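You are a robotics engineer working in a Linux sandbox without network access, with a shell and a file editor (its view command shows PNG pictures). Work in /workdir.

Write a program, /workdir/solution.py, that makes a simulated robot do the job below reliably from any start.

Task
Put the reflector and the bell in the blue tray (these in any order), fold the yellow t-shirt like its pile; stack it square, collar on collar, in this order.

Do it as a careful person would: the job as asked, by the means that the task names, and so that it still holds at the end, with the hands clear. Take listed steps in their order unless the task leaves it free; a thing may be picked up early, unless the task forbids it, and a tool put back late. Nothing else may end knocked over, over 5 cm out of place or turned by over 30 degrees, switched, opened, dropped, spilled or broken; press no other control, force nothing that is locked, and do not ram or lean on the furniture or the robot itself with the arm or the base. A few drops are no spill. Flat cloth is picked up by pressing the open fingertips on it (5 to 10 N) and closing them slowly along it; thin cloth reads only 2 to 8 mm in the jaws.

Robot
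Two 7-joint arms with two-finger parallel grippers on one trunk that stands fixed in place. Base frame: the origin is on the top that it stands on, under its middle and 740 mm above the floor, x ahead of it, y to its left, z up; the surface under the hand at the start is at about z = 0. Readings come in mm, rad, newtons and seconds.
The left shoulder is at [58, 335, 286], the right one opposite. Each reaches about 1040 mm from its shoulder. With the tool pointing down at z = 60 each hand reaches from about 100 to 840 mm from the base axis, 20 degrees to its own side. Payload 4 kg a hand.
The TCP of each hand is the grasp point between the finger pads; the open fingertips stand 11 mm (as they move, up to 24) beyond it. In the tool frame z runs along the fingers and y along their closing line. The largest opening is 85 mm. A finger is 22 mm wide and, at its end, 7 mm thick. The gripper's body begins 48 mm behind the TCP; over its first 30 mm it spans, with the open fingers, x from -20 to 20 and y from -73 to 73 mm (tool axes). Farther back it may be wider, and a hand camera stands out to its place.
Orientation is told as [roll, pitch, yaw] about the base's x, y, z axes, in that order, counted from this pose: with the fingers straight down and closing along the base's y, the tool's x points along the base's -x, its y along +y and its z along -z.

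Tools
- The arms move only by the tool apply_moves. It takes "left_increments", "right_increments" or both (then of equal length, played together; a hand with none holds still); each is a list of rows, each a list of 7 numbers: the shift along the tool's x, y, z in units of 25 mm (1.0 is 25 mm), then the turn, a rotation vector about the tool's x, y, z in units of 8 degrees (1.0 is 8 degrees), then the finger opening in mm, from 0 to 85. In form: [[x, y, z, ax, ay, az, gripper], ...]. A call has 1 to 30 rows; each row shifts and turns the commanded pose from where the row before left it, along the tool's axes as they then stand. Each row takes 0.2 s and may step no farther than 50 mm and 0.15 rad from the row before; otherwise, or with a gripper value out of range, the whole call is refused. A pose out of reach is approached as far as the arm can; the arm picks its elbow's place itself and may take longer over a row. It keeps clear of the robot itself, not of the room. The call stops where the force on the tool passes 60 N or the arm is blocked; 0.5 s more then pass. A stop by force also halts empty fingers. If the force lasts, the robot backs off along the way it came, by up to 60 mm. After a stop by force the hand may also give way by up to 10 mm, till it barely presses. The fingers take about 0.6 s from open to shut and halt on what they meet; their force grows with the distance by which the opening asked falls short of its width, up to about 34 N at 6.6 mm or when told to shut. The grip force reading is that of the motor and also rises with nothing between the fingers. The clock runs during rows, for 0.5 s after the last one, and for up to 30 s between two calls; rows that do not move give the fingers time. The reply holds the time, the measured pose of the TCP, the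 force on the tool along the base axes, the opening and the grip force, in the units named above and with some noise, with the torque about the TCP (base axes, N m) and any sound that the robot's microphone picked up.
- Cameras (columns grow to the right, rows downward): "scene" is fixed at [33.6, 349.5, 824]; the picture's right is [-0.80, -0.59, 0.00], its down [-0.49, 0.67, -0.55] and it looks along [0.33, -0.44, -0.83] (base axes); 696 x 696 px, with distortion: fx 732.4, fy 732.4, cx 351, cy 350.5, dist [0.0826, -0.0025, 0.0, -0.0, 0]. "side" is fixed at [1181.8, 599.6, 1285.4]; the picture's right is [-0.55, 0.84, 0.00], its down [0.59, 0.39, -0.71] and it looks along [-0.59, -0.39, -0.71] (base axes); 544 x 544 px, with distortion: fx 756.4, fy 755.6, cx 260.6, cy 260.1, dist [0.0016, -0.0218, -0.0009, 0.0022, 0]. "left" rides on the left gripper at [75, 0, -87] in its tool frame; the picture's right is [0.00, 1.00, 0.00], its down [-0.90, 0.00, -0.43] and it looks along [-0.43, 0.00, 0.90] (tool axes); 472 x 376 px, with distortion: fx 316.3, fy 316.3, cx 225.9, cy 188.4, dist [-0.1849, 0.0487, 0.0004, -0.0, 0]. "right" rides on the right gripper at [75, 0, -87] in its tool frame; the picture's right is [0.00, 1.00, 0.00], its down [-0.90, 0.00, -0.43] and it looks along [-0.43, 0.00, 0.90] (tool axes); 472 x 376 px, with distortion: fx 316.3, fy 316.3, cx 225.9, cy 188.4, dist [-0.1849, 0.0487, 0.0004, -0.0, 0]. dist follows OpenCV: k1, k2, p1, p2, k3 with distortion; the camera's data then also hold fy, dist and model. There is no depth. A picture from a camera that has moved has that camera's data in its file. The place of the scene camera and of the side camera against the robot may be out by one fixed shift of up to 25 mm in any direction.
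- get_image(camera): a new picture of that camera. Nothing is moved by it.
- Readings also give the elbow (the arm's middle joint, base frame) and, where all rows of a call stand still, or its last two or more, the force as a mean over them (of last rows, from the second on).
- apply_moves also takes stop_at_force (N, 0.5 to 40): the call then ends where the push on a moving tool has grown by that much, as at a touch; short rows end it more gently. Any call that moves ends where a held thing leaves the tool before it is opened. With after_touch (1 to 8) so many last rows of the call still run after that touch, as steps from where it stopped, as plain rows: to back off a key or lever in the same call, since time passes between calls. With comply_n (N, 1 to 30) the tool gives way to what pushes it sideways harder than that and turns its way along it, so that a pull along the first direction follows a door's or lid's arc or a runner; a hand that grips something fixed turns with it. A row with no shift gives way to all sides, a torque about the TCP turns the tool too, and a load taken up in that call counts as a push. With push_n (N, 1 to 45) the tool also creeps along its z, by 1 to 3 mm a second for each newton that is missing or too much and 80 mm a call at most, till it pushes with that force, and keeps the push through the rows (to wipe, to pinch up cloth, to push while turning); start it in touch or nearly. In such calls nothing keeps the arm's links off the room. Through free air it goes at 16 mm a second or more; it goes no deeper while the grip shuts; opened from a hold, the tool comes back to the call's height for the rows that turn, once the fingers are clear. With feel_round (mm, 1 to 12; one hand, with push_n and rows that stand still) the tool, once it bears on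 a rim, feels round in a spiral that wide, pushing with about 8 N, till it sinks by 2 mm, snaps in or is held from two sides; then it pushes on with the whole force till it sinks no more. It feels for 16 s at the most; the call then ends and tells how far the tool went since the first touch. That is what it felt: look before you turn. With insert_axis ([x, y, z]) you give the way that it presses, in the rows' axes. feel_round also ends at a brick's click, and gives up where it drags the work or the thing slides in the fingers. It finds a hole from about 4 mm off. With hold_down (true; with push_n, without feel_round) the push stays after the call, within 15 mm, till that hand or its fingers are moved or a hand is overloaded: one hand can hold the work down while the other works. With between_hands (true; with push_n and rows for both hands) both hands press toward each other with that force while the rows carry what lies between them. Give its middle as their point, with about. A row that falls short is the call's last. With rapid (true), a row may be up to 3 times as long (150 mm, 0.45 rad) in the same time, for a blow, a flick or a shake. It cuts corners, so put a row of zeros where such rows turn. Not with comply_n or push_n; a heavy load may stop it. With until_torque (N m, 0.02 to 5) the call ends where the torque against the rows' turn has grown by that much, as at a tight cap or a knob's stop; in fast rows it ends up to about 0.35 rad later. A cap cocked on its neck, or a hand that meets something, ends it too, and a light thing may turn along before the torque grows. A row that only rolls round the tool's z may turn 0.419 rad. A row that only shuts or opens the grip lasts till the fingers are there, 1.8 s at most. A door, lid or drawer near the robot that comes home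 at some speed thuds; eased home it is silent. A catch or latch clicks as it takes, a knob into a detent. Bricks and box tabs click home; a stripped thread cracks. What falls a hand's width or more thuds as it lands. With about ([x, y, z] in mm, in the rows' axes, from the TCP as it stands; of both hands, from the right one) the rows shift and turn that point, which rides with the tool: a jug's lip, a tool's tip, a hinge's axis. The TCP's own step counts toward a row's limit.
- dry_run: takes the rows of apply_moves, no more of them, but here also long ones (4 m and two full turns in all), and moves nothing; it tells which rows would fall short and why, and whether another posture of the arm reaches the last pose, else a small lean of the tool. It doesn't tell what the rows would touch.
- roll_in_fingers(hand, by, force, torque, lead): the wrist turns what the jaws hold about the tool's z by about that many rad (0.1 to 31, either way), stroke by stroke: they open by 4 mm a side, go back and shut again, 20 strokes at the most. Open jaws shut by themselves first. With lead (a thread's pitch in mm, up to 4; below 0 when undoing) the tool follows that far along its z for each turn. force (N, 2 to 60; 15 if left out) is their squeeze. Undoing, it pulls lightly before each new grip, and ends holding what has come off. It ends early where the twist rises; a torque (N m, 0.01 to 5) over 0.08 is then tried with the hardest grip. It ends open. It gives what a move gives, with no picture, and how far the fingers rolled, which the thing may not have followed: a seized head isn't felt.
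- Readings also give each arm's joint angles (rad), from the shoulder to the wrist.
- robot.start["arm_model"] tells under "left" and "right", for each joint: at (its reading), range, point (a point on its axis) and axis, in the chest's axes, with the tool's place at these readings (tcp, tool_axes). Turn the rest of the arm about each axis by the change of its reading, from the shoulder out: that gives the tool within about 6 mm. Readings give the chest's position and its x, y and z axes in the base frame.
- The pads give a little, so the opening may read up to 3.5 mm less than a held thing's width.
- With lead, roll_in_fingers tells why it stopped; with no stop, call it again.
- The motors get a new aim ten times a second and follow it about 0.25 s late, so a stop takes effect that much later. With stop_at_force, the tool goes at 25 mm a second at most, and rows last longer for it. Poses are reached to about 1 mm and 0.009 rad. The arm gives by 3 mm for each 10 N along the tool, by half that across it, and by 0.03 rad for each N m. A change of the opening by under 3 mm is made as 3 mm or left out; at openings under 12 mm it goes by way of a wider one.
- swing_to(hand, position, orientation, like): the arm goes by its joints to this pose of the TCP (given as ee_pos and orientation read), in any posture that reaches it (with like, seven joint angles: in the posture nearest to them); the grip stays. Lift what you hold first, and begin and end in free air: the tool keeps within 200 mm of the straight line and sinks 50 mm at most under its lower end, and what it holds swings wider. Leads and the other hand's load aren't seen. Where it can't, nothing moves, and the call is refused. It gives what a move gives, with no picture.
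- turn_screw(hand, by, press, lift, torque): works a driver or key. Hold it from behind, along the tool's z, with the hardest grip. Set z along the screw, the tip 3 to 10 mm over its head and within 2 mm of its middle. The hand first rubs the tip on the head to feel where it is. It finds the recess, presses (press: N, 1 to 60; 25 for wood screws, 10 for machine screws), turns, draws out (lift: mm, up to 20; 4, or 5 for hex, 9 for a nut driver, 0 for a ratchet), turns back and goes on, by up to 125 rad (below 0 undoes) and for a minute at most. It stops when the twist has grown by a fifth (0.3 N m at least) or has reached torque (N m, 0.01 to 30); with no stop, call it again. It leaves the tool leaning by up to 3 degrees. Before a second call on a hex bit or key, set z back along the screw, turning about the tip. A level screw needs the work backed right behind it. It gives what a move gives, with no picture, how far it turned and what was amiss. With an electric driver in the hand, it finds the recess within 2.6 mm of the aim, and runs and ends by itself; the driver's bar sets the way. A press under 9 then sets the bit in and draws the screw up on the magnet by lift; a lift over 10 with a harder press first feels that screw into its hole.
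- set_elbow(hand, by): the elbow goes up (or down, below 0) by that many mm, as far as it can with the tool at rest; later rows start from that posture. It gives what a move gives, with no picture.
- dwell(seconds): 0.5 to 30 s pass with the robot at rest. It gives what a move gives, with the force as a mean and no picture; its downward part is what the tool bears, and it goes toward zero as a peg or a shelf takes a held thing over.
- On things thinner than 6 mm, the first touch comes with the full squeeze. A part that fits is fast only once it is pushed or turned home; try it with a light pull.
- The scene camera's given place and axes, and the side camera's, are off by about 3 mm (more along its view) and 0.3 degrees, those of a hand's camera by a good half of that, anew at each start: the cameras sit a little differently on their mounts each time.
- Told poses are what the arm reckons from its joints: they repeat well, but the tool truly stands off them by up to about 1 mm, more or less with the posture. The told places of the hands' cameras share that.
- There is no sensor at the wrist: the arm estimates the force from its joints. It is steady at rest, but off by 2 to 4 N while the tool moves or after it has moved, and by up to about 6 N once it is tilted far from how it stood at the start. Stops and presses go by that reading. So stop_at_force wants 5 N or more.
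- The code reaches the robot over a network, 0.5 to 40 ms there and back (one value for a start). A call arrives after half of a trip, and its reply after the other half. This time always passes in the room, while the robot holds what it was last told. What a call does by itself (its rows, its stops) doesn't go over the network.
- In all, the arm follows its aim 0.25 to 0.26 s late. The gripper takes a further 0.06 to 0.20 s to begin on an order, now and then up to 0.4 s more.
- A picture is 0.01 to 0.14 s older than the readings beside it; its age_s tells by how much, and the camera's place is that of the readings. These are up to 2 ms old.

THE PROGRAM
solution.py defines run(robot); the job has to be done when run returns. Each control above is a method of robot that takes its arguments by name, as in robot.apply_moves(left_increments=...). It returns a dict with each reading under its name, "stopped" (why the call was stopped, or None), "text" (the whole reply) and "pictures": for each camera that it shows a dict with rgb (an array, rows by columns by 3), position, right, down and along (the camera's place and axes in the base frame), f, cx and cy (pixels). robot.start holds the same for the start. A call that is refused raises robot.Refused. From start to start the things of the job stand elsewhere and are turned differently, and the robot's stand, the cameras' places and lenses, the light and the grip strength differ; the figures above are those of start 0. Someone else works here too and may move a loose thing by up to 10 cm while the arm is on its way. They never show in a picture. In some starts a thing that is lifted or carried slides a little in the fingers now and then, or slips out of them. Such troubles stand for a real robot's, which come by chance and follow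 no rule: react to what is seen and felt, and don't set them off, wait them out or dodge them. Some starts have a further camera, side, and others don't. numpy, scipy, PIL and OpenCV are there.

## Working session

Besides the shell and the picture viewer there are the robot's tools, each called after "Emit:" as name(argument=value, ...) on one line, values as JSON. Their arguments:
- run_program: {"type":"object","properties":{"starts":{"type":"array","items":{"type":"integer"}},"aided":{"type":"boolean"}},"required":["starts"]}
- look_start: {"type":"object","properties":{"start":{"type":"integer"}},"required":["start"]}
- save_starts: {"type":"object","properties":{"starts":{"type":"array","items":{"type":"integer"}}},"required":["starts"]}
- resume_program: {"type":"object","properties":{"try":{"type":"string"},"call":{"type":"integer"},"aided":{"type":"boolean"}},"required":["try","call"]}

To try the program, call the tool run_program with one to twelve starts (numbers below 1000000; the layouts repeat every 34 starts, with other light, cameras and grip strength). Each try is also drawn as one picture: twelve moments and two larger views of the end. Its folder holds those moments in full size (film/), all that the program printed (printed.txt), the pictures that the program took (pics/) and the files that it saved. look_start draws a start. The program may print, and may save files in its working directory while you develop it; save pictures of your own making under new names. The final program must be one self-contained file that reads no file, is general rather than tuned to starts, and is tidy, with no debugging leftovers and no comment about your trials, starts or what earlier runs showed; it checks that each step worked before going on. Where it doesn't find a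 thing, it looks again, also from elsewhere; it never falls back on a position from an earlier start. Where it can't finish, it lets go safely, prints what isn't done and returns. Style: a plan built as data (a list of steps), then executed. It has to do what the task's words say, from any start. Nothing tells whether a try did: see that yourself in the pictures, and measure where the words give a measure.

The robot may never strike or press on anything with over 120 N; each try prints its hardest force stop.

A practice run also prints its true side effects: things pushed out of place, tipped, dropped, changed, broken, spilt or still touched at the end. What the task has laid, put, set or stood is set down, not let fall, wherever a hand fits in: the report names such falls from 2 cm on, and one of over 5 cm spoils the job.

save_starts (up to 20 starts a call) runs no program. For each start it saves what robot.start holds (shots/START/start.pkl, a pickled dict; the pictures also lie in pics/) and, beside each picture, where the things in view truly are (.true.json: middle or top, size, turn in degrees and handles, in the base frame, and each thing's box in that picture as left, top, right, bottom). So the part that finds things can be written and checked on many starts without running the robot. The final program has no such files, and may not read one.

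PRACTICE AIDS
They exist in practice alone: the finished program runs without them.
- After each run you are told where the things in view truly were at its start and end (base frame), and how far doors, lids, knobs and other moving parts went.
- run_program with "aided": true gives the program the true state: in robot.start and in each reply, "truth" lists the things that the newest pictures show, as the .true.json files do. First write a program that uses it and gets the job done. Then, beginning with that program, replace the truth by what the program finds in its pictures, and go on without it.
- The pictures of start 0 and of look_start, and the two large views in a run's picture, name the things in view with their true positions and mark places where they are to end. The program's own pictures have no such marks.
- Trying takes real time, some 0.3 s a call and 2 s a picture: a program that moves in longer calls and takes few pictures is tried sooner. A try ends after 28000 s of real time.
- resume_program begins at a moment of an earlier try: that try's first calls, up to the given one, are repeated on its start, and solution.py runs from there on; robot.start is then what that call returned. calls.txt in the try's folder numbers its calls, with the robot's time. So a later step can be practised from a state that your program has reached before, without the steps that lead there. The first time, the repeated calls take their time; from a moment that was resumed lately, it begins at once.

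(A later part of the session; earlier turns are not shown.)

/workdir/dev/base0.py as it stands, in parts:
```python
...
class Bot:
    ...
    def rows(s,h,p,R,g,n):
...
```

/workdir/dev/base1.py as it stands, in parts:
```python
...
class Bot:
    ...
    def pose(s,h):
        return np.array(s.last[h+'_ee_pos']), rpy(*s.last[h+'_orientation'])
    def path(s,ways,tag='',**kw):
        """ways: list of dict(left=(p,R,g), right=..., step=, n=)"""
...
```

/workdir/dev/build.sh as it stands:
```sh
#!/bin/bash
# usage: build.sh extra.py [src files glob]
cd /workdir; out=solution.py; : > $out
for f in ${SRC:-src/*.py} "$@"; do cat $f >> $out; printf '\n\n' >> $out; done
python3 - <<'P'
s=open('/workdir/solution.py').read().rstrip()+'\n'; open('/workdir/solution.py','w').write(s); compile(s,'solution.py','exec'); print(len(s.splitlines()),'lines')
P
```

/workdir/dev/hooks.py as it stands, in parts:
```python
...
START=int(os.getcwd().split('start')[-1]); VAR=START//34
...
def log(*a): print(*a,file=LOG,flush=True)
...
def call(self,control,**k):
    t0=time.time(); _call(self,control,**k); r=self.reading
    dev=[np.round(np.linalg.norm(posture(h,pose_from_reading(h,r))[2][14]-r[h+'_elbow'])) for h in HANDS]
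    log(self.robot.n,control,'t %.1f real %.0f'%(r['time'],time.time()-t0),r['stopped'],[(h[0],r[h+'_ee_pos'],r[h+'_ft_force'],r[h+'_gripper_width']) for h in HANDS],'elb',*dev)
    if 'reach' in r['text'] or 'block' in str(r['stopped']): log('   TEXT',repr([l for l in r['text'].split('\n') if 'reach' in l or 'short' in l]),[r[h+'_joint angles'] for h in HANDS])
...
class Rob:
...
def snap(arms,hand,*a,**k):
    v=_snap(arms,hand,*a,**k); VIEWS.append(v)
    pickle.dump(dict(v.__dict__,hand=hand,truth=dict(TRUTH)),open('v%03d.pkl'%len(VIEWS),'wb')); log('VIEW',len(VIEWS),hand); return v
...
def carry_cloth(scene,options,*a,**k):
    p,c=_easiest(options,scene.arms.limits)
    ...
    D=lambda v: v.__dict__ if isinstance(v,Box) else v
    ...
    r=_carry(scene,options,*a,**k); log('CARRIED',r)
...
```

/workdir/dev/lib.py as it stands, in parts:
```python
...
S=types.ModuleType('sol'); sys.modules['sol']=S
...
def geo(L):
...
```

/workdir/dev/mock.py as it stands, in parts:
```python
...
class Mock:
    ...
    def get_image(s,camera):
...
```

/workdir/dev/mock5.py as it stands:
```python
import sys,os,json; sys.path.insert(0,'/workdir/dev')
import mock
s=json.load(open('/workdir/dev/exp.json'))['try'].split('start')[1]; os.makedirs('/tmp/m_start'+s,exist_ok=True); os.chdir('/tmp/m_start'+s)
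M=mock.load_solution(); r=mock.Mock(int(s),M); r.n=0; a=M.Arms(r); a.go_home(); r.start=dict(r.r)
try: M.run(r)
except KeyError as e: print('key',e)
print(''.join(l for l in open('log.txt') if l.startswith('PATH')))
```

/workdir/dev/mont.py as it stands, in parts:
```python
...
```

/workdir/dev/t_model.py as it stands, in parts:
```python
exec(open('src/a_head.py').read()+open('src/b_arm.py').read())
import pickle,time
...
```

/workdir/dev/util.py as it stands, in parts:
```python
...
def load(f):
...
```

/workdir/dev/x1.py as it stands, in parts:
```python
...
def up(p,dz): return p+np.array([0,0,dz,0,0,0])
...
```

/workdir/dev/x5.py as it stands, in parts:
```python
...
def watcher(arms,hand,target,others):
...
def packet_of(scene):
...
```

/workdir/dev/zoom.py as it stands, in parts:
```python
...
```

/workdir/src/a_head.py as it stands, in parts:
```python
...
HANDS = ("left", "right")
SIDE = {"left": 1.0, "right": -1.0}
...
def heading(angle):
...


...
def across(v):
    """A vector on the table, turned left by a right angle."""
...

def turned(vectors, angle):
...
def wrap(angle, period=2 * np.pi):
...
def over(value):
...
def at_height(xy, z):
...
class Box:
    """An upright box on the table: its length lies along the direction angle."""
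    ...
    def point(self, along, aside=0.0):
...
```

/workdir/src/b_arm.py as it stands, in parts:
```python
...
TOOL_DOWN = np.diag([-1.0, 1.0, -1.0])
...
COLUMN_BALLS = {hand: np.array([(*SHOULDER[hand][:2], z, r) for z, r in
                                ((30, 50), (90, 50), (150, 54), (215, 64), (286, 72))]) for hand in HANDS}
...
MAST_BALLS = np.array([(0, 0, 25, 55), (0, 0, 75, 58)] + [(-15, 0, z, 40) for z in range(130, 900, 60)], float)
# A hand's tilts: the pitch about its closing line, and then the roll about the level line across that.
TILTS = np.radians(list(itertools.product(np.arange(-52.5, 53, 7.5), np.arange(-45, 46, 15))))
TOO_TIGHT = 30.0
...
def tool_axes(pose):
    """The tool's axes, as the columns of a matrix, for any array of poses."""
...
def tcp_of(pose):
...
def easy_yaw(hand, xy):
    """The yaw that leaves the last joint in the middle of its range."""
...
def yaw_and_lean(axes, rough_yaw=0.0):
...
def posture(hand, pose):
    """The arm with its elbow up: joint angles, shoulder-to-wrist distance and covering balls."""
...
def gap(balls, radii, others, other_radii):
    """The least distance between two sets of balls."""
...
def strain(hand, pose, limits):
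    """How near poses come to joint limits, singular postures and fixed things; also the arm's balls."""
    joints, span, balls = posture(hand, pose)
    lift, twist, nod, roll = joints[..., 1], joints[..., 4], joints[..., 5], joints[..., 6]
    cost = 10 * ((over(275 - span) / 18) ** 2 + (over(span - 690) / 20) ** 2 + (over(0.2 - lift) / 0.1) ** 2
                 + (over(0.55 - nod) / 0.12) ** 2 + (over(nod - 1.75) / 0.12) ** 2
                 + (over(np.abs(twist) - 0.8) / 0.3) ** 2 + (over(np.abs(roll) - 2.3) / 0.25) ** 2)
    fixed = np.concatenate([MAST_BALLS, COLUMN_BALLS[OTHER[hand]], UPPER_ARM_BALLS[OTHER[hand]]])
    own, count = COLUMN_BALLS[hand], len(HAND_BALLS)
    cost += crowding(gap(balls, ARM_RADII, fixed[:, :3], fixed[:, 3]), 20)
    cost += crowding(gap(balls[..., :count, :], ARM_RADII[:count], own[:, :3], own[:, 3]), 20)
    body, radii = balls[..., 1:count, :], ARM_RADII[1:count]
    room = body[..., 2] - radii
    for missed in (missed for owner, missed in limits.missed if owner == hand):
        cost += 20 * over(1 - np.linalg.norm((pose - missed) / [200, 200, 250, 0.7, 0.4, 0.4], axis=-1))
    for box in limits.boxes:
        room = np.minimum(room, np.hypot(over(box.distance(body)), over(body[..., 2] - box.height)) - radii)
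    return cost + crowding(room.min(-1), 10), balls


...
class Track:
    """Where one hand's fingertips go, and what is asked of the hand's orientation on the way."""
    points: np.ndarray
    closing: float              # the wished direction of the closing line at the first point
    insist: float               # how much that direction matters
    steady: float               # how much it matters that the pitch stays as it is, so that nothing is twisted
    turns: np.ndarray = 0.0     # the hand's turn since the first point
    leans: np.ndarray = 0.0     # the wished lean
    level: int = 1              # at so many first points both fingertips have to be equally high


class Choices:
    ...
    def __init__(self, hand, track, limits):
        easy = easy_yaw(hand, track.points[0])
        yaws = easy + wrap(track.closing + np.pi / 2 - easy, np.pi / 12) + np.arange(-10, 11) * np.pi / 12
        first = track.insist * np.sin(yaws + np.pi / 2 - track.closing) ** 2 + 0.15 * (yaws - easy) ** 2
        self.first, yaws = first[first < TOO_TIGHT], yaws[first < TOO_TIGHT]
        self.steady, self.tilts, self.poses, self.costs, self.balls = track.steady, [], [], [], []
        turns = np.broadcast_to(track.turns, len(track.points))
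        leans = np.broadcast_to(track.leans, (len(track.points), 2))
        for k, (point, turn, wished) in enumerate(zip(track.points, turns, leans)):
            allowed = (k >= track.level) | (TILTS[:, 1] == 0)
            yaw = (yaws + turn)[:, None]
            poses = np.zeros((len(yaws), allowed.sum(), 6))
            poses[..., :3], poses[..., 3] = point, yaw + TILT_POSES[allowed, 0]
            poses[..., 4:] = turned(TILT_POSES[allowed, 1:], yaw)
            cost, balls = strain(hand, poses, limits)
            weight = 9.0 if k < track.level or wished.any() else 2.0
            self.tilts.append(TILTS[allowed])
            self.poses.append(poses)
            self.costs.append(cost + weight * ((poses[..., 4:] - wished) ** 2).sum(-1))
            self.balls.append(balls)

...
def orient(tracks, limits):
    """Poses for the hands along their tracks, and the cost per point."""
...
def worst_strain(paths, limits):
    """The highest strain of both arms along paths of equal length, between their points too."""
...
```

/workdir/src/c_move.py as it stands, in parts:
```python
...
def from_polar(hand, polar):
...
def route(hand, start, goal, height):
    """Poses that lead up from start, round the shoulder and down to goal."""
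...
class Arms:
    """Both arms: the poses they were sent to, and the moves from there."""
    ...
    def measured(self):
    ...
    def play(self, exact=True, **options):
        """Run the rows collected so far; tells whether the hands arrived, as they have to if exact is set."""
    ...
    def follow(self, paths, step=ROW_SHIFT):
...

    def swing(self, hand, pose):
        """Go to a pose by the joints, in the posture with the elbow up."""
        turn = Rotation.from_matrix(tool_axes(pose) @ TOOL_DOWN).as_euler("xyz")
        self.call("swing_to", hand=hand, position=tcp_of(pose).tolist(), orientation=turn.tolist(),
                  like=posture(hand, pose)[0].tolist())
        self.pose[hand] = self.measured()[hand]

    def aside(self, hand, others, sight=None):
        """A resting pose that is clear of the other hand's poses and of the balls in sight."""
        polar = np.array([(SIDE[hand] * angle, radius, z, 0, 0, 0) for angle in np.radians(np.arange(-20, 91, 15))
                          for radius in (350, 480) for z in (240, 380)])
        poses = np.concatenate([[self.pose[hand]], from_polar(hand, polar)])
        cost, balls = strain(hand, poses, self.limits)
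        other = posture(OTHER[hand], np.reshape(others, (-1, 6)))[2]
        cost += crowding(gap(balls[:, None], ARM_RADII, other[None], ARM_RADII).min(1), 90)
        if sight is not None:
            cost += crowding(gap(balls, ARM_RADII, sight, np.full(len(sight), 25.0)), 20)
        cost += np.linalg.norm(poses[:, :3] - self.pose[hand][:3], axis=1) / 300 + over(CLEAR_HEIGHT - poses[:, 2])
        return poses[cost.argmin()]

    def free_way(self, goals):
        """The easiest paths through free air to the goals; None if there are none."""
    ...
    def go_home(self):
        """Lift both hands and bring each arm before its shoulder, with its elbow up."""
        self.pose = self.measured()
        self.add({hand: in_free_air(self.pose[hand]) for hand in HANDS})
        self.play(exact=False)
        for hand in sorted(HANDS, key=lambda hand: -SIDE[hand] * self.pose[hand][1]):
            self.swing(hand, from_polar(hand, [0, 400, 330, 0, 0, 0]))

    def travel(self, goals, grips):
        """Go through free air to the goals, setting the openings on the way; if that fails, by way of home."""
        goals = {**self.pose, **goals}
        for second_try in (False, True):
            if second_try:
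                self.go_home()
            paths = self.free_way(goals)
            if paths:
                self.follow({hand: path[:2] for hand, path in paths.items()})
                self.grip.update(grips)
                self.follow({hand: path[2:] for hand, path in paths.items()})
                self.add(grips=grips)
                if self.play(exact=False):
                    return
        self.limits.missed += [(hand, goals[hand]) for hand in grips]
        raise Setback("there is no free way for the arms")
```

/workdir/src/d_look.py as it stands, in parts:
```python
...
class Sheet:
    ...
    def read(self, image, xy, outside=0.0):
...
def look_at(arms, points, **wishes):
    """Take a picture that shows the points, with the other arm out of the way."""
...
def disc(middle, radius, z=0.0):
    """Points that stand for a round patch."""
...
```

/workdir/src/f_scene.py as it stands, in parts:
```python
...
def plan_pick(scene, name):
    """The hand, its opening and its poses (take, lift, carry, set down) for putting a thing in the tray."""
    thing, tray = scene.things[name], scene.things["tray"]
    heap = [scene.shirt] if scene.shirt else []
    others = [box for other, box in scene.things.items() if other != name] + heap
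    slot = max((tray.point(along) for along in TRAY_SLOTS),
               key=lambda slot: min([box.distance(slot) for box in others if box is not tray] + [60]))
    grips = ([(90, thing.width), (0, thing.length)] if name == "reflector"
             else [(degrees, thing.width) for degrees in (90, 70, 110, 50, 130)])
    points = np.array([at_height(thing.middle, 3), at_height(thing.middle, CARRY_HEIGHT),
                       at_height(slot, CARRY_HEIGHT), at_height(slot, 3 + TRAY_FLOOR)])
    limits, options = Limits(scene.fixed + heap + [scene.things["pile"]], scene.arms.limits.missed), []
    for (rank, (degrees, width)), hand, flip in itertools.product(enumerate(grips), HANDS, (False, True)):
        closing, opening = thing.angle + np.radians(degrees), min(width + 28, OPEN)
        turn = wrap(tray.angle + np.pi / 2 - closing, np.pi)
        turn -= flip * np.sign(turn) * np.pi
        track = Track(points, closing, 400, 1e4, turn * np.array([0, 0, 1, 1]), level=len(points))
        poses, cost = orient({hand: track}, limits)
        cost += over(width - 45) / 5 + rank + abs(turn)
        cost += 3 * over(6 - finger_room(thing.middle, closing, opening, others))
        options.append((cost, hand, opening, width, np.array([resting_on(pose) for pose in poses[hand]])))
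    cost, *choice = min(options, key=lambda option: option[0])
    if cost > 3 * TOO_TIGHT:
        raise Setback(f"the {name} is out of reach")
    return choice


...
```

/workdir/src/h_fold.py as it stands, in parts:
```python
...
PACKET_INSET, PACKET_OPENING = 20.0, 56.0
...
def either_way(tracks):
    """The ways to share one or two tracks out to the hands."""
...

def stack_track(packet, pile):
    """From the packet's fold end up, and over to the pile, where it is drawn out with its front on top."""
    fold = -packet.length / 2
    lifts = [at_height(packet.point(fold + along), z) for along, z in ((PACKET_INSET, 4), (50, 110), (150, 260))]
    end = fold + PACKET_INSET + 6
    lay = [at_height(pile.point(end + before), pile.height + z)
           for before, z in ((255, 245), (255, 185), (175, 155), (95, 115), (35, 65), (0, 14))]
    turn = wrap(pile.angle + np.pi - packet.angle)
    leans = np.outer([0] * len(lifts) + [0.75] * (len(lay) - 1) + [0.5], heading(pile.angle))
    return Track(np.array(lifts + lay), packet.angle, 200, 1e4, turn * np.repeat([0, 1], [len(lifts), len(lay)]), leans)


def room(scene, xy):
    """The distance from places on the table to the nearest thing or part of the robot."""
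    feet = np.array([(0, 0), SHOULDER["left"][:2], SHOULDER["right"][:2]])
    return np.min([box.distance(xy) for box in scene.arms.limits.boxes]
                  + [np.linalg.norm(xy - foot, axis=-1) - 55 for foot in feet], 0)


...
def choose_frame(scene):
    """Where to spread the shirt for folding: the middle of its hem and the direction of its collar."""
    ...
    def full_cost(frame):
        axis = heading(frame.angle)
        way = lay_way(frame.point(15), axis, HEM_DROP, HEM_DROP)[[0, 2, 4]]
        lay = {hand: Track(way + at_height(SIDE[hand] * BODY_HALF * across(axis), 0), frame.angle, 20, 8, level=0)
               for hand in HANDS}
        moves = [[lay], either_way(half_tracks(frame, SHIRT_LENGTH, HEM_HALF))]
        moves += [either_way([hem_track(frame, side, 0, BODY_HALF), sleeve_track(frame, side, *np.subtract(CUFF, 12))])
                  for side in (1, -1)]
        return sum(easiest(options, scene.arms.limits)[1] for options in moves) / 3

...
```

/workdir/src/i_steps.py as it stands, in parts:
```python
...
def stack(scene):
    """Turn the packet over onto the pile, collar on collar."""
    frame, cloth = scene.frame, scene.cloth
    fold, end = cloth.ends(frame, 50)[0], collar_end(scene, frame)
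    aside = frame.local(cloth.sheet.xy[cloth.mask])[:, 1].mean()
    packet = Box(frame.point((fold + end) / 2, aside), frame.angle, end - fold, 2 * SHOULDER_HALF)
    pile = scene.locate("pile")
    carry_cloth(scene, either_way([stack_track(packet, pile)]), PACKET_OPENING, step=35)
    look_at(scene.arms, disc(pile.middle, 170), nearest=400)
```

```bash
cd /workdir/dev && cat > t2.py <<'P'
from lib import *
import itertools
from scipy.spatial.transform import Rotation as R
T=np.radians(list(itertools.product(np.arange(-75,76,7.5),np.arange(-105,106,7.5))))
TP=np.array([S.yaw_and_lean(R.from_euler('yx',[-p,r]).as_matrix()@S.TOOL_DOWN) for p,r in T])
def best(tip,ang,other,lim):
    out=[]
    for flip in (0,np.pi):
      for dy in np.radians([-30,-15,0,15,30]):
        yaw=ang+np.pi/2+flip+dy; e=S.easy_yaw('right',tip); yaw=e+S.wrap(yaw-e)
        P=np.zeros((len(T),6)); P[:,:3]=tip; P[:,3]=yaw+TP[:,0]; P[:,4:]=S.turned(TP[:,1:],np.full(len(T),yaw))
        j,sp,b=S.posture('right',P); fx=S.COLUMN_BALLS['left']
        g=np.minimum(S.gap(b,S.ARM_RADII,fx[:,:3],fx[:,3]),S.gap(b,S.ARM_RADII,other,S.ARM_RADII))
        g=np.minimum(g,S.gap(b,S.ARM_RADII,S.MAST_BALLS[:,:3],S.MAST_BALLS[:,3]))
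        ok=(sp<715)&(j[:,5]<1.9)&(j[:,5]>.35)&(np.abs(j[:,6])<2.8)&(np.abs(j[:,4])<2.6)
        g=np.where(ok,g,-99); k=(np.minimum(g,35)-3*np.abs(T[:,0])-1*np.abs(T[:,1])-3*abs(dy)).argmax(); out.append((min(g[k],35)-3*abs(T[k,0])-abs(T[k,1])-3*abs(dy),g[k],np.degrees(T[k]).round(),round(np.degrees(dy)),round(sp[k]),j[k,4:].round(1)))
    return max(out,key=lambda o:o[0])[1:]
for L in range(34):
    g=geo(L); p=g.things['pile']; ang=p.angle+np.pi; row=[]
    if p.middle[1]<300: continue
    for s in (0,30,60,90):
        tip=S.at_height(p.point(115-s,55),257); lt=S.at_height(p.point(115-s,-65),257)
        lp=np.array([*lt,S.easy_yaw('left',lt),0,0]); lp[4:]=-.3*S.across(S.heading(ang))
        r=best(tip,ang,S.posture('left',lp)[2],g.arms.limits); row.append(round(float(r[0])))
        if s==0: r0=r
    e=best(S.at_height(p.point(-100,55),56),ang,np.full((19,3),5000.),g.arms.limits)
    print(L,np.round(p.middle).astype(int).tolist(),round(np.degrees(S.wrap(ang))),row,*r0[1:],'| end',round(float(e[0])),*e[1:4])
P
OMP_NUM_THREADS=1 python3 t2.py
```

```text
0 [279, 481] -33 [55, 35, 48, 44] [ -7. -68.] 0 711 [1.2 1.3 0.1] | end 120 [ -7. -15.] 0 711
1 [349, 355] -3 [47, 46, 47, 46] [15.  7.] 0 654 [ 0.2  1.3 -2.8] | end 114 [ 0. 15.] 0 703
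2 [197, 544] 1 [16, 35, 39, 43] [-60. -60.] 30 711 [1.3 1.4 0.6] | end 47 [-22.  15.] 0 713
4 [227, 522] 3 [32, 35, 40, 56] [ -7. -98.] -30 689 [1.7 1.5 0.5] | end 68 [-22.  15.] 0 702
5 [352, 497] 21 [45, 65, 52, 41] [ 15. -15.] 0 703 [-0.1  1.3 -2.5] | end 42 [-7. 53.] 0 700
7 [344, 497] -23 [48, 46, 39, 55] [-30. -22.] 0 696 [ 0.3  1.  -0.1] | end 117 [-22.   0.] 0 695
8 [266, 411] -26 [32, 35, 38, 36] [   0. -105.] 0 714 [1.8 1.8 0.4] | end 102 [0. 0.] 0 710
9 [275, 429] 17 [35, 44, 48, 50] [30. 30.] 0 673 [ 0.7  1.4 -2.4] | end 49 [  0. -30.] 0 709
10 [390, 555] -26 [92, 86, 36, 56] [-38. -38.] 0 707 [ 0.6  0.8 -0. ] | end 119 [-38.   0.] 0 683
13 [165, 528] -16 [-7, 6, 22, 36] [-15. -82.] 0 715 [1.5 1.4 0.3] | end 38 [-22.   0.] 0 676
14 [295, 381] 16 [42, 45, 36, 44] [15. 15.] 0 678 [ 0.4  1.5 -2.5] | end 80 [  0. -22.] 0 692
15 [185, 550] -29 [30, 31, 38, 40] [   0. -105.] -15 713 [2.  1.3 0.6] | end 78 [-15. -15.] 0 708
16 [428, 536] 6 [72, 63, 80, 72] [ 30. -15.] 0 704 [-0.   1.  -2.7] | end 89 [-22.  53.] 0 713
17 [353, 479] -32 [54, 57, 58, 53] [-22. -30.] 0 714 [ 0.4  1.1 -0.2] | end 114 [-15.   0.] 0 711
18 [300, 496] -2 [40, 49, 52, 77] [30. 22.] 0 688 [ 0.5  1.1 -2.8] | end 110 [22. -7.] 0 709
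19 [318, 562] 25 [72, 75, 74, 44] [30. -7.] 0 710 [ 0.3  1.2 -2.3] | end 82 [ 22. -45.] 0 714
20 [138, 572] -16 [18, 18, 24, 31] [  7. -98.] -30 712 [1.8 1.3 0.5] | end 51 [-22.  -7.] 0 711
21 [203, 496] 0 [12, 35, 45, 35] [  0. -98.] -30 685 [1.7 1.6 0.5] | end 50 [-15.  15.] 0 708
22 [291, 619] -7 [54, 56, 35, 39] [-45. -30.] 0 711 [0.7 0.8 0.2] | end 111 [45.  0.] 0 713
23 [318, 455] 30 [35, 46, 39, 38] [  7. -15.] 0 679 [-0.1  1.3 -2.4] | end 65 [  0. -38.] 0 714
24 [290, 440] -3 [38, 40, 41, 46] [22. 45.] 0 693 [ 0.9  1.4 -2.7] | end 122 [15.  0.] 0 709
25 [383, 434] 14 [38, 37, 42, 50] [  7. -15.] 0 700 [-0.2  1.4 -2.6] | end 70 [ 0. 45.] 0 707
26 [125, 541] 25 [-14, 6, 23, 35] [-7. 90.] 0 663 [-1.6  1.5 -0.6] | end 60 [ 30. -15.] 0 707
27 [339, 403] 5 [38, 37, 48, 39] [15.  0.] 0 675 [ 0.1  1.3 -2.7] | end 77 [ 0. 30.] 0 709
29 [255, 540] -6 [35, 36, 49, 49] [-30. -45.] 0 712 [0.9 1.2 0.2] | end 103 [30.  0.] 0 696
30 [350, 399] 8 [36, 47, 38, 37] [ 7. -7.] 0 695 [-0.1  1.5 -2.8] | end 83 [ 0. 30.] 0 707
31 [280, 494] 17 [35, 39, 59, 59] [30. 22.] 0 712 [ 0.6  1.5 -2.5] | end 71 [ 15. -30.] 0 702
33 [276, 330] 15 [43, 43, 43, 36] [15.  0.] 0 591 [ 0.2  1.1 -2.5] | end 109 [ 0. -7.] 0 692
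```

```bash
cd /workdir && cp -r src src_v13 && python3 - <<'P'
p='src/b_arm.py'; s=open(p).read()
s=s.replace("np.arange(-52.5, 53, 7.5), np.arange(-45, 46, 15))","np.arange(-52.5, 53, 7.5), np.arange(-105, 106, 15))")
s=s.replace("""    level: int = 1              # at so many first points both fingertips have to be equally high
""","""    rolls: np.ndarray = 0.8     # the greatest roll; at the first point there is none, so both fingertips bear alike
""")
s=s.replace("""        for k, (point, turn, wished) in enumerate(zip(track.points, turns, leans)):
            allowed = (k >= track.level) | (TILTS[:, 1] == 0)
""","""        rolls = np.broadcast_to(track.rolls, len(track.points)) * (np.arange(len(track.points)) > 0)
        for point, turn, wished, roll in zip(track.points, turns, leans, rolls):
            allowed = np.abs(TILTS[:, 1]) <= roll
""")
s=s.replace("weight = 9.0 if k < track.level or wished.any() else 2.0","weight = 9.0 if wished.any() or not roll else 2.0")
s=s.replace("""+ (over(np.abs(twist) - 0.8) / 0.3) ** 2 + (over(np.abs(roll) - 2.3) / 0.25) ** 2)""",
"""+ (over(np.abs(twist) - 0.8 - over(span - 600) / 70) / 0.3) ** 2 + (over(np.abs(roll) - 2.3) / 0.25) ** 2)""")
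s=s.replace("(over(span - 690) / 20) ** 2","(over(span - 700) / 15) ** 2")
open(p,'w').write(s)
p='src/f_scene.py'; s=open(p).read()
s=s.replace("level=len(points))","rolls=0.0)")
open(p,'w').write(s)
p='src/h_fold.py'; s=open(p).read()
s=s.replace("frame.angle, 20, 8, level=0)","frame.angle, 20, 8)")
s=s.replace('''def room(scene, xy):''','''def stack_tracks(packet, pile, asides, short):
    """Lift the packet by its fold, hang it over the pile's collar end, or short of it, and lay it front up."""
    length = packet.length - PACKET_INSET
    lifts = [(PACKET_INSET, 4), (55, 110), (150, length + 50)]
    touch = packet.length / 2 - short
    end = min(touch - length, PACKET_INSET - packet.length / 2)
    lay = [(-60, length + 35), (touch - 40, length + 30), (touch, length + 8), (touch - 12, length - 25),
           (end + 0.62 * length, 0.68 * length), (end + 0.25 * length, 0.33 * length), (end, 14)]
    turns = wrap(pile.angle + np.pi - packet.angle) * np.repeat([0, 1], [len(lifts), len(lay)])
    leans = np.outer(np.arange(len(turns)) >= len(turns) - 2, 0.5 * heading(pile.angle))
    return {hand: Track(np.array([at_height(packet.point(along - packet.length / 2, aside), z) for along, z in lifts]
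                                 + [at_height(pile.point(along, -aside), pile.height + z) for along, z in lay]),
                        packet.angle, 60, 15, turns, leans, rolls=2.0)
            for hand, aside in zip(HANDS, asides)}


def room(scene, xy):''')
open(p,'w').write(s)
P
cat > dev/t3.py <<'P'
from lib import *
import time,os
if not os.path.exists('frames.pkl'): pickle.dump({L:S.choose_frame(geo(L)).__dict__ for L in range(34)},open('frames.pkl','wb'))
F=pickle.load(open('frames.pkl','rb')); out={}
for L in (map(int,sys.argv[1:]) if sys.argv[1:] else range(34)):
    sc=geo(L); fr=S.Box(**F[L]); pk=S.Box(fr.point(440-116),fr.angle,232,180); lim=sc.arms.limits; row=[]; t=time.time()
    for asd in ((62,-62),(72,-35)):
        for short in (-25,0,25,50):
            p,c=S.orient(S.stack_tracks(pk,sc.things['pile'],asd,short),lim); w=S.worst_strain(p,lim); row.append('%.0f/%.0f'%(c,w)); out[L,asd,short]=(p,c,w)
    print(L,*row[:4],' | ',*row[4:],'%.1fs'%((time.time()-t)/8),flush=True)
pickle.dump(out,open('t3.pkl','wb'))
P
cd dev; OMP_NUM_THREADS=1 timeout 570 python3 t3.py
```

```text
0 9/21 9/21 8/33 7/23  |  11/28 10/106 10/38 10/38 0.5s
1 2/0 2/0 2/0 2/0  |  3/3 3/3 3/3 3/3 0.6s
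2 11/20 8/7 6/3 6/3  |  9/14 8/3 7/7 7/7 0.5s
3 3/2 3/2 3/1 2/1  |  4/0 4/0 3/2 3/1 0.5s
4 7/9 6/10 5/10 5/9  |  7/7 6/10 6/10 6/10 0.6s
5 5/1 5/1 5/1 6/2  |  7/5 6/5 7/5 8/13 0.7s
6 2/1 3/1 3/1 2/1  |  3/0 3/1 3/2 3/0 0.5s
7 7/12 7/12 6/12 6/12  |  8/17 8/14 7/14 7/14 0.5s
8 7/9 7/10 6/9 6/9  |  10/16 9/11 8/11 7/15 0.6s
9 5/4 5/4 4/4 5/4  |  6/6 5/6 4/4 5/6 0.6s
10 4/2 4/4 4/1 4/1  |  5/1 5/1 5/1 5/1 0.6s
11 3/3 3/3 3/1 3/1  |  3/1 3/1 3/1 3/1 0.5s
12 3/1 3/2 3/2 3/2  |  3/1 3/0 3/0 3/2 0.5s
13 24/78 13/54 8/17 6/6  |  8/34 7/9 6/5 5/2 0.6s
14 4/3 4/3 4/3 4/7  |  5/13 5/13 5/10 5/13 0.5s
15 5/9 5/9 5/9 5/9  |  5/9 5/10 5/10 5/9 0.6s
16 5/1 5/1 7/11 8/17  |  8/18 8/18 9/26 12/42 0.6s
17 3/6 3/6 3/6 3/6  |  4/1 4/1 4/1 4/1 0.6s
18 4/5 4/5 4/1 4/9  |  4/1 4/1 4/1 4/1 0.6s
19 7/6 7/7 8/10 10/27  |  11/35 12/27 14/48 19/87 0.6s
20 8/11 9/10 8/10 7/10  |  7/8 7/8 6/8 6/8 0.6s
21 10/19 7/9 5/9 5/9  |  13/48 7/10 6/10 6/10 0.6s
22 5/3 5/3 5/3 6/5  |  8/14 8/14 7/7 8/3 0.6s
23 4/2 4/2 5/1 5/1  |  4/3 4/3 5/5 6/5 0.7s
24 6/9 5/9 4/9 4/9  |  7/21 6/21 7/21 6/14 0.7s
25 4/1 4/5 4/5 4/2  |  5/5 5/5 5/5 5/5 0.6s
26 48/189 22/74 11/30 8/10  |  55/216 31/126 14/37 9/13 0.6s
27 4/4 4/4 4/4 4/4  |  4/6 4/6 4/6 5/6 0.6s
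28 3/0 3/1 3/0 2/1  |  4/1 3/2 3/2 2/2 0.6s
29 4/1 4/1 4/1 3/1  |  5/1 4/1 4/1 4/1 0.6s
30 4/6 4/6 5/6 4/6  |  5/7 5/7 6/14 6/14 0.6s
31 5/5 4/5 5/5 4/5  |  6/5 5/3 5/3 5/3 0.6s
32 5/10 5/10 4/10 4/10  |  5/12 5/12 5/12 5/12 0.6s
33 8/24 5/14 4/14 5/14  |  9/20 6/20 6/10 6/20 0.6s
```

```bash
cd /workdir && cat > dev/x6.py <<'P'
def run(robot):
    robot=Rob(robot); arms=Arms(robot); arms.go_home(); P=pickle.load(open('/workdir/dev/t3.pkl','rb'))
    A,B=(62,-62),(72,-35)
    todo={3:[(26,A,25),(26,A,0),(13,B,-25),(13,A,0),(20,A,-25),(2,A,-25),(21,A,-25),(15,A,-25),(4,A,-25),(29,A,-25)],
          6:[(L,A,-25) for L in (0,19,16,33,8,7,22,10,17,24)],12:[(L,A,-25) for L in (1,5,9,14,18,23,25,27,30,31)]}[START%34]
    for key in todo:
        p={h:q.copy() for h,q in P[key][0].items()}; out=[]
        for q in p.values(): q[0,2]=75; q[-1,2]=70
        try:
            arms.travel({h:q[0] for h,q in p.items()},dict.fromkeys(HANDS,0.))
            arms.follow(p,140); rows=arms.rows; keep=dict(arms.pose)
            log('DRY',key,len(rows['left']),robot.dry_run(left_increments=rows['left'][:30],right_increments=rows['right'][:30])['text'][:300])
            arms.rows={h:[] for h in HANDS}; arms.pose={h:q[0] for h,q in p.items()}
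            for a,b in ((0,3),(3,5),(5,9)):
                arms.follow({h:q[a:b+1] for h,q in p.items()},40); want=dict(arms.pose); t0=arms.reading['time']; n=len(arms.rows['left']); ok=arms.play(exact=False); m=arms.measured(); r=arms.reading
                out.append('%s %.0f/%.0f +%.1fs'%('ok' if ok else 'NO',*[np.linalg.norm(m[h][:3]-want[h][:3]) for h in HANDS],r['time']-t0-n*.2))
                log('AT',key,b,ok,np.round(posture('right',want['right'])[0],2).tolist(),r['right_joint angles'])
                if b==5: snap(arms,'right'); robot.get_image(camera='scene')
        except Setback as e: out.append(str(e))
        print(key[0],key[2],*out,sep=', '); arms.go_home()
P
dev/build.sh dev/hooks.py dev/x6.py; cd dev; python3 - <<'P'
from lib import *
for L in (3,6,12): print(L,[(np.round(b.middle),round(b.length),round(b.width)) for b in geo(L).fixed[:-1]])
P
```

```text
1562 lines
3 []
6 []
12 []
```

Emit:
run_program(starts=[3,6,12], aided=true)

```text
start 3: the program crashed; ended at 63 s after 23 calls; force stops 0; side effects: none; picture: runs/015_start3/film.png
truly, at the start (base frame, mm): reflector middle [436.0, -385.0, 12.0], turned 92.0 degrees; club tray top [215.0, -585.0, 4.0], turned 90.0 degrees; bell middle [392.0, -583.0, 18.0], turned -4.0 degrees; yellow t-shirt middle [265.0, -232.0, 32.0], its own corners (two of the hem, then the upper outer ends) [[351.0, -254.0, 2.0], [278.0, -241.0, 2.0], [256.0, -124.0, 1.0], [295.0, -323.0, 1.0]], the middle of its top edge [191.0, -181.0, 2.0], 21% lying open; blue tray middle [215.0, -585.0, 18.0], turned 90.0 degrees; folded yellow t-shirt middle [221.0, 84.0, 31.0], turned 84.0 degrees; folded yellow t-shirt middle [224.0, 98.0, 10.0], turned 81.0 degrees
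truly, at the end (base frame, mm): reflector middle [436.0, -385.0, 12.0], turned 92.0 degrees; club tray top [215.0, -585.0, 4.0], turned 90.0 degrees; bell middle [392.0, -583.0, 18.0], turned -4.0 degrees; yellow t-shirt middle [265.0, -232.0, 32.0], its own corners (two of the hem, then the upper outer ends) [[351.0, -254.0, 2.0], [278.0, -241.0, 2.0], [256.0, -124.0, 1.0], [295.0, -323.0, 1.0]], the middle of its top edge [191.0, -181.0, 2.0], 21% lying open; folded yellow t-shirt middle [221.0, 84.0, 31.0], turned 84.0 degrees
26, 25, ok 0/2 +0.6s, ok 1/3 +0.6s, ok 1/3 +1.4s
26, 0, ok 1/4 +1.3s, ok 2/3 +1.3s, ok 3/3 +0.8s
Traceback (most recent call last):
  File "solution.py", line 356, in call
    self.reading = getattr(self.robot, control)(**arguments)
                   ~~~~~~~~~~~~~~~~~~~~~~~~~~~~^^^^^^^^^^^^^
  File "solution.py", line 1519, in f
    x=getattr(s.r,n)(**k); s.note(x); s.n+=1; return x
Refused: it found no way there; nothing moved

During handling of the above exception, another exception occurred:

Traceback (most recent call last):
  File "solution.py", line 1562, in run
    print(key[0],key[2],*out,sep=', '); arms.go_home()
                                        ~~~~~~~~~~~~^^
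  File "solution.py", line 452, in go_home
    self.swing(hand, from_polar(hand, [0, 400, 330, 0, 0, 0]))
    ~~~~~~~~~~^^^^^^^^^^^^^^^^^^^^^^^^^^^^^^^^^^^^^^^^^^^^^^^^
  File "solution.py", line 409, in swing
    self.call("swing_to", hand=hand, position=tcp_of(pose).tolist(), orientation=turn.tolist(),
    ~~~~~~~~~^^^^^^^^^^^^^^^^^^^^^^^^^^^^^^^^^^^^^^^^^^^^^^^^^^^^^^^^^^^^^^^^^^^^^^^^^^^^^^^^^^
  File "solution.py", line 1506, in call
    t0=time.time(); _call(self,control,**k); r=self.reading
                    ~~~~~^^^^^^^^^^^^^^^^^^
  File "solution.py", line 359, in call
    raise Setback(f"{control} was refused: {refusal}")
<run_path>.Setback: swing_to was refused: it found no way there; nothing moved

start 6: the program crashed; ended at 190 s after 73 calls; force stops 0; side effects: none; picture: runs/015_start6/film.png
truly, at the start (base frame, mm): reflector middle [232.0, -556.0, 12.0], turned -167.0 degrees; club tray top [215.0, -685.0, 4.0], turned 90.0 degrees; bell middle [370.0, -765.0, 18.0], turned 150.0 degrees; yellow t-shirt middle [295.0, -372.0, 32.0], its own corners (two of the hem, then the upper outer ends) [[380.0, -348.0, 2.0], [310.0, -373.0, 2.0], [233.0, -282.0, 1.0], [366.0, -436.0, 1.0]], the middle of its top edge [205.0, -364.0, 2.0], 21% lying open; blue tray middle [215.0, -685.0, 18.0], turned 90.0 degrees; folded yellow t-shirt middle [275.0, 44.0, 31.0], turned 110.0 degrees; folded yellow t-shirt middle [273.0, 50.0, 10.0], turned 107.0 degrees
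truly, at the end (base frame, mm): reflector middle [232.0, -556.0, 12.0], turned -167.0 degrees; club tray top [215.0, -685.0, 4.0], turned 90.0 degrees; bell middle [370.0, -765.0, 18.0], turned 150.0 degrees; yellow t-shirt middle [295.0, -372.0, 32.0], its own corners (two of the hem, then the upper outer ends) [[380.0, -348.0, 2.0], [310.0, -373.0, 2.0], [233.0, -282.0, 1.0], [366.0, -436.0, 1.0]], the middle of its top edge [205.0, -364.0, 2.0], 21% lying open
0, -25, ok 1/4 +0.6s, ok 3/3 +0.7s, ok 2/4 +0.7s
19, -25, ok 2/3 +1.3s, ok 2/3 +1.4s, ok 2/3 +1.3s
16, -25, ok 2/2 +0.6s, ok 2/2 +0.5s, ok 3/4 +1.4s
33, -25, ok 1/5 +1.4s, ok 2/4 +1.3s, ok 1/4 +1.4s
8, -25, ok 1/2 +1.3s, ok 1/0 +1.3s, ok 2/0 +1.4s
7, -25, ok 1/3 +1.6s, ok 1/3 +1.3s, ok 3/3 +1.4s
22, -25, ok 1/2 +1.3s, ok 1/2 +1.3s, ok 0/2 +1.0s
Traceback (most recent call last):
  File "solution.py", line 356, in call
    self.reading = getattr(self.robot, control)(**arguments)
                   ~~~~~~~~~~~~~~~~~~~~~~~~~~~~^^^^^^^^^^^^^
  File "solution.py", line 1519, in f
    x=getattr(s.r,n)(**k); s.note(x); s.n+=1; return x
Refused: it found no way there; nothing moved

During handling of the above exception, another exception occurred:

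Traceback (most recent call last):
  File "solution.py", line 1562, in run
    print(key[0],key[2],*out,sep=', '); arms.go_home()
                                        ~~~~~~~~~~~~^^
  File "solution.py", line 452, in go_home
    self.swing(hand, from_polar(hand, [0, 400, 330, 0, 0, 0]))
    ~~~~~~~~~~^^^^^^^^^^^^^^^^^^^^^^^^^^^^^^^^^^^^^^^^^^^^^^^^
  File "solution.py", line 409, in swing
    self.call("swing_to", hand=hand, position=tcp_of(pose).tolist(), orientation=turn.tolist(),
    ~~~~~~~~~^^^^^^^^^^^^^^^^^^^^^^^^^^^^^^^^^^^^^^^^^^^^^^^^^^^^^^^^^^^^^^^^^^^^^^^^^^^^^^^^^^
  File "solution.py", line 1506, in call
    t0=time.time(); _call(self,control,**k); r=self.reading
                    ~~~~~^^^^^^^^^^^^^^^^^^
  File "solution.py", line 359, in call
    raise Setback(f"{control} was refused: {refusal}")
<run_path>.Setback: swing_to was refused: it found no way there; nothing moved

start 12: the program crashed; ended at 58 s after 22 calls; force stops 0; side effects: none; picture: runs/015_start12/film.png
truly, at the start (base frame, mm): reflector middle [373.0, -561.0, 12.0], turned -112.0 degrees; club tray top [215.0, -685.0, 4.0], turned 90.0 degrees; bell middle [362.0, -715.0, 18.0], turned -85.0 degrees; yellow t-shirt middle [283.0, -360.0, 32.0], its own corners (two of the hem, then the upper outer ends) [[365.0, -328.0, 2.0], [298.0, -360.0, 2.0], [211.0, -278.0, 1.0], [361.0, -416.0, 1.0]], the middle of its top edge [193.0, -363.0, 2.0], 21% lying open; blue tray middle [215.0, -685.0, 18.0], turned 90.0 degrees; folded yellow t-shirt middle [226.0, 65.0, 31.0], turned 113.0 degrees; folded yellow t-shirt middle [224.0, 74.0, 10.0], turned 110.0 degrees
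truly, at the end (base frame, mm): reflector middle [373.0, -561.0, 12.0], turned -112.0 degrees; club tray top [215.0, -685.0, 4.0], turned 90.0 degrees; bell middle [362.0, -715.0, 18.0], turned -85.0 degrees; yellow t-shirt middle [283.0, -360.0, 32.0], its own corners (two of the hem, then the upper outer ends) [[365.0, -328.0, 2.0], [298.0, -360.0, 2.0], [211.0, -278.0, 1.0], [361.0, -416.0, 1.0]], the middle of its top edge [193.0, -363.0, 2.0], 21% lying open
1, -25, ok 1/2 +1.3s, ok 1/1 +1.3s, ok 1/1 +1.5s
5, -25, ok 1/4 +1.4s, ok 1/4 +1.3s, ok 1/4 +1.4s
Traceback (most recent call last):
  File "solution.py", line 356, in call
    self.reading = getattr(self.robot, control)(**arguments)
                   ~~~~~~~~~~~~~~~~~~~~~~~~~~~~^^^^^^^^^^^^^
  File "solution.py", line 1519, in f
    x=getattr(s.r,n)(**k); s.note(x); s.n+=1; return x
Refused: it found no way there; nothing moved

During handling of the above exception, another exception occurred:

Traceback (most recent call last):
  File "solution.py", line 1562, in run
    print(key[0],key[2],*out,sep=', '); arms.go_home()
                                        ~~~~~~~~~~~~^^
  File "solution.py", line 452, in go_home
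    self.swing(hand, from_polar(hand, [0, 400, 330, 0, 0, 0]))
    ~~~~~~~~~~^^^^^^^^^^^^^^^^^^^^^^^^^^^^^^^^^^^^^^^^^^^^^^^^
  File "solution.py", line 409, in swing
    self.call("swing_to", hand=hand, position=tcp_of(pose).tolist(), orientation=turn.tolist(),
    ~~~~~~~~~^^^^^^^^^^^^^^^^^^^^^^^^^^^^^^^^^^^^^^^^^^^^^^^^^^^^^^^^^^^^^^^^^^^^^^^^^^^^^^^^^^
  File "solution.py", line 1506, in call
    t0=time.time(); _call(self,control,**k); r=self.reading
                    ~~~~~^^^^^^^^^^^^^^^^^^
  File "solution.py", line 359, in call
    raise Setback(f"{control} was refused: {refusal}")
<run_path>.Setback: swing_to was refused: it found no way there; nothing moved
```

```bash
cd /workdir && grep -h "^DRY" runs/015_start*/log.txt | cut -c1-200 | head -12; grep -h "^AT" runs/015_start*/log.txt | grep " 5 True" | cut -c1-170; ls runs/015_start3/pics | head -20 | tr '\n' ' '
```

```text
DRY (1, (62, -62), -25) 16 every row is in reach
DRY (5, (62, -62), -25) 21 every row is in reach
DRY (26, (62, -62), 25) 38 every row is in reach
DRY (26, (62, -62), 0) 36 every row is in reach
DRY (0, (62, -62), -25) 34 every row is in reach
DRY (19, (62, -62), -25) 18 every row is in reach
DRY (16, (62, -62), -25) 23 every row is in reach
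DRY (33, (62, -62), -25) 30 every row is in reach
DRY (8, (62, -62), -25) 33 every row is in reach
DRY (7, (62, -62), -25) 24 every row is in reach
DRY (22, (62, -62), -25) 23 every row is in reach
AT (1, (62, -62), -25) 5 True [1.2, 0.51, 0.0, 1.4, 0.39, 0.83, -2.35] [1.232, 0.503, 0.061, 1.403, -0.435, 0.84, -2.309]
AT (5, (62, -62), -25) 5 True [1.26, 0.66, 0.0, 1.16, 0.2, 0.77, 0.84] [0.984, 0.73, -0.572, 1.15, 0.372, 0.784, 0.494]
AT (26, (62, -62), 25) 5 True [1.13, 1.42, 0.0, 0.66, 1.77, 1.63, 0.35] [0.876, 1.627, -1.213, 0.651, -0.579, 1.23, 0.204]
AT (26, (62, -62), 0) 5 True [1.15, 1.54, 0.0, 0.4, 1.76, 1.71, 0.22] [1.005, 1.656, -1.131, 0.389, -0.639, 1.471, 0.134]
AT (0, (62, -62), -25) 5 True [1.13, 1.1, 0.0, 0.94, 1.54, 1.11, 0.55] [0.855, 1.227, -0.794, 0.913, -0.789, 0.77, 0.368]
AT (19, (62, -62), -25) 5 True [1.14, 0.83, 0.0, 1.0, 0.8, 0.89, -1.52] [1.087, 0.829, -0.113, 1.011, -0.7, 0.85, -1.557]
AT (16, (62, -62), -25) 5 True [1.29, 0.89, 0.0, 0.71, -0.03, 0.96, 0.44] [1.157, 0.935, -0.454, 0.679, 0.475, 1.016, 0.276]
AT (33, (62, -62), -25) 5 True [1.19, 0.59, 0.0, 1.19, 0.38, 1.32, 0.7] [0.831, 0.689, -0.719, 1.162, 0.089, 1.283, 0.382]
AT (8, (62, -62), -25) 5 True [1.04, 1.2, 0.0, 0.97, 1.6, 1.52, 0.6] [0.747, 1.353, -0.852, 0.946, -0.85, 1.124, 0.45]
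AT (7, (62, -62), -25) 5 True [1.21, 0.84, 0.0, 1.09, 0.99, 0.65, -2.15] [1.154, 0.846, -0.12, 1.075, -0.862, 0.607, -2.208]
AT (22, (62, -62), -25) 5 True [1.27, 1.01, 0.0, 0.89, 1.27, 0.64, 0.64] [0.993, 1.143, -0.838, 0.876, -0.127, 0.396, 0.094]
000_left.json 000_left.png 000_right.json 000_right.png 000_scene.json 000_scene.png 000_side.json 000_side.png 011_right.json 011_right.png 012_scene.json 012_scene.png 024_right.json 024_right.png 025_scene.json 025_scene.png 
```

```bash
cd /workdir && python3 - <<'P'
p='src/c_move.py'; s=open(p).read()
old=s[s.index("    def swing(self, hand, pose):"):s.index("    def aside(")]
new='''    def swing(self, hand, pose):
        """Go to a pose by the joints, in the posture with the elbow up; tells whether there was a way."""
        turn = Rotation.from_matrix(tool_axes(pose) @ TOOL_DOWN).as_euler("xyz")
        try:
            self.call("swing_to", hand=hand, position=tcp_of(pose).tolist(), orientation=turn.tolist(),
                      like=posture(hand, pose)[0].tolist())
        except Setback:
            return False
        self.pose[hand] = self.measured()[hand]
        return True

'''
s=s.replace(old,new)
old=s[s.index("        for hand in sorted(HANDS, key=lambda hand: -SIDE"):s.index("    def travel(")]
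new='''        homes = {hand: from_polar(hand, [0, 400, 330, 0, 0, 0]) for hand in HANDS}
        left_over = [hand for hand in sorted(HANDS, key=lambda hand: -SIDE[hand] * self.pose[hand][1])
                     if not self.swing(hand, homes[hand])]
        if left_over:
            self.follow(self.free_way(homes) or {hand: route(hand, self.pose[hand], homes[hand], 300) for hand in HANDS})
            self.play(exact=False)
        for hand in left_over:
            self.swing(hand, homes[hand])

'''
s=s.replace(old,new)
open(p,'w').write(s)
p='src/h_fold.py'; s=open(p).read()
old=s[s.index("def stack_track(packet, pile):"):s.index("def stack_tracks(")]
s=s.replace(old,"")
s=s.replace('''def room(scene, xy):''','''def plan_stack(packet, pile, limits):
    """The tracks that go as far beyond the pile's collar end as the arms let them."""
    options = [(short, stack_tracks(packet, pile, asides, short))
               for asides in ((62, -62), (72, -40), (40, -72)) for short in (-25, 0, 25)]
    return min(options, key=lambda option: orient(option[1], limits)[1] + option[0] / 2)[1]


def room(scene, xy):''')
open(p,'w').write(s)
p='src/i_steps.py'; s=open(p).read()
s=s.replace("either_way([stack_track(packet, pile)]), PACKET_OPENING","[plan_stack(packet, pile, scene.arms.limits)], PACKET_OPENING")
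open(p,'w').write(s)
P
cat > dev/body.py <<'P'
carry_cloth(scene,[plan_stack(packet_of(scene),pile,arms.limits)],PACKET_OPENING,step=35)
look_at(arms,disc(pile.middle,170),nearest=400)
arms.travel({'left':from_polar('left',[-.3,520,420,0,0,0])},{})
arms.travel({'right':watcher(arms,'right',at_height(pile.middle,50),arms.pose['left'][None])},{'right':85.}); snap(arms,'right')
P
echo '{"try":"013_start172"}' > dev/exp.json; dev/build.sh dev/hooks.py dev/x5.py;  OMP_NUM_THREADS=1 python3 /workdir/dev/mock5.py; grep CARRY /tmp/m_start172/log.txt
```

```text
1586 lines
[3.0, 3.0] CARRY 0 8.2 {'left': [300.0, 143.0, 4.0, 242.0, -14.0, -27.0, 284.0, 614.0, 56.0, 246.0, -36.0, -6.0], 'right': [304.0, 31.0, 4.0, -58.0, -12.0, 19.0, 284.0, 502.0, 56.0, -60.0, -26.0, 45.0]}Traceback (most recent call last):
  File "/workdir/dev/mock5.py", line 5, in <module>
    try: M.run(r)
         ~~~~~^^^
  File "/workdir/solution.py", line 1585, in run
    exec(open('/workdir/dev/body.py').read(),dict(globals(),scene=scene,arms=scene.arms,pile=scene.things['pile'],robot=robot))
    ~~~~^^^^^^^^^^^^^^^^^^^^^^^^^^^^^^^^^^^^^^^^^^^^^^^^^^^^^^^^^^^^^^^^^^^^^^^^^^^^^^^^^^^^^^^^^^^^^^^^^^^^^^^^^^^^^^^^^^^^^^^
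  File "<string>", line 3, in <module>
  File "/workdir/solution.py", line 479, in travel
    raise Setback("there is no free way for the arms")
sol.Setback: there is no free way for the arms
```

Emit:
resume_program(try="013_start172", call=92, aided=true)

```text
start 172: the program crashed; ended at 285 s after 10 calls; force stops 0; side effects: none; picture: runs/016_start172/film.png
truly, at the start (base frame, mm): reflector middle [368.0, -67.0, 12.0], turned 177.0 degrees; club tray top [165.0, -185.0, 4.0], turned 90.0 degrees; bell middle [204.0, -316.0, 18.0], turned -159.0 degrees; yellow t-shirt middle [258.0, 105.0, 32.0], its own corners (two of the hem, then the upper outer ends) [[346.0, 108.0, 2.0], [272.0, 100.0, 2.0], [218.0, 206.0, 1.0], [312.0, 26.0, 1.0]], the middle of its top edge [172.0, 133.0, 2.0], 21% lying open; blue tray middle [165.0, -185.0, 18.0], turned 90.0 degrees
truly, at the end (base frame, mm): reflector middle [202.0, -184.0, 16.0], turned -180.0 degrees; club tray top [165.0, -185.0, 4.0], turned 90.0 degrees; bell middle [120.0, -184.0, 22.0], turned -179.0 degrees; yellow t-shirt middle [218.0, 545.0, 54.0], its own corners (two of the hem, then the upper outer ends) [[146.0, 483.0, 45.0], [142.0, 634.0, 53.0], [168.0, 531.0, 52.0], [172.0, 545.0, 46.0]], the middle of its top edge [102.0, 546.0, 43.0], 31% lying open
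[7.6, 8.1] Traceback (most recent call last):
  File "<frozen runpy>", line 203, in _run_module_as_main
  File "<frozen runpy>", line 88, in _run_code
  File "solution.py", line 1585, in run
    exec(open('/workdir/dev/body.py').read(),dict(globals(),scene=scene,arms=scene.arms,pile=scene.things['pile'],robot=robot))
    ~~~~^^^^^^^^^^^^^^^^^^^^^^^^^^^^^^^^^^^^^^^^^^^^^^^^^^^^^^^^^^^^^^^^^^^^^^^^^^^^^^^^^^^^^^^^^^^^^^^^^^^^^^^^^^^^^^^^^^^^^^^
  File "<string>", line 3, in <module>
  File "solution.py", line 479, in travel
    raise Setback("there is no free way for the arms")
<run_path>.Setback: there is no free way for the arms
```

```bash
cd /workdir; python3 dev/zoom.py $(ls runs | tail -1)
```

```text
(no output)
```

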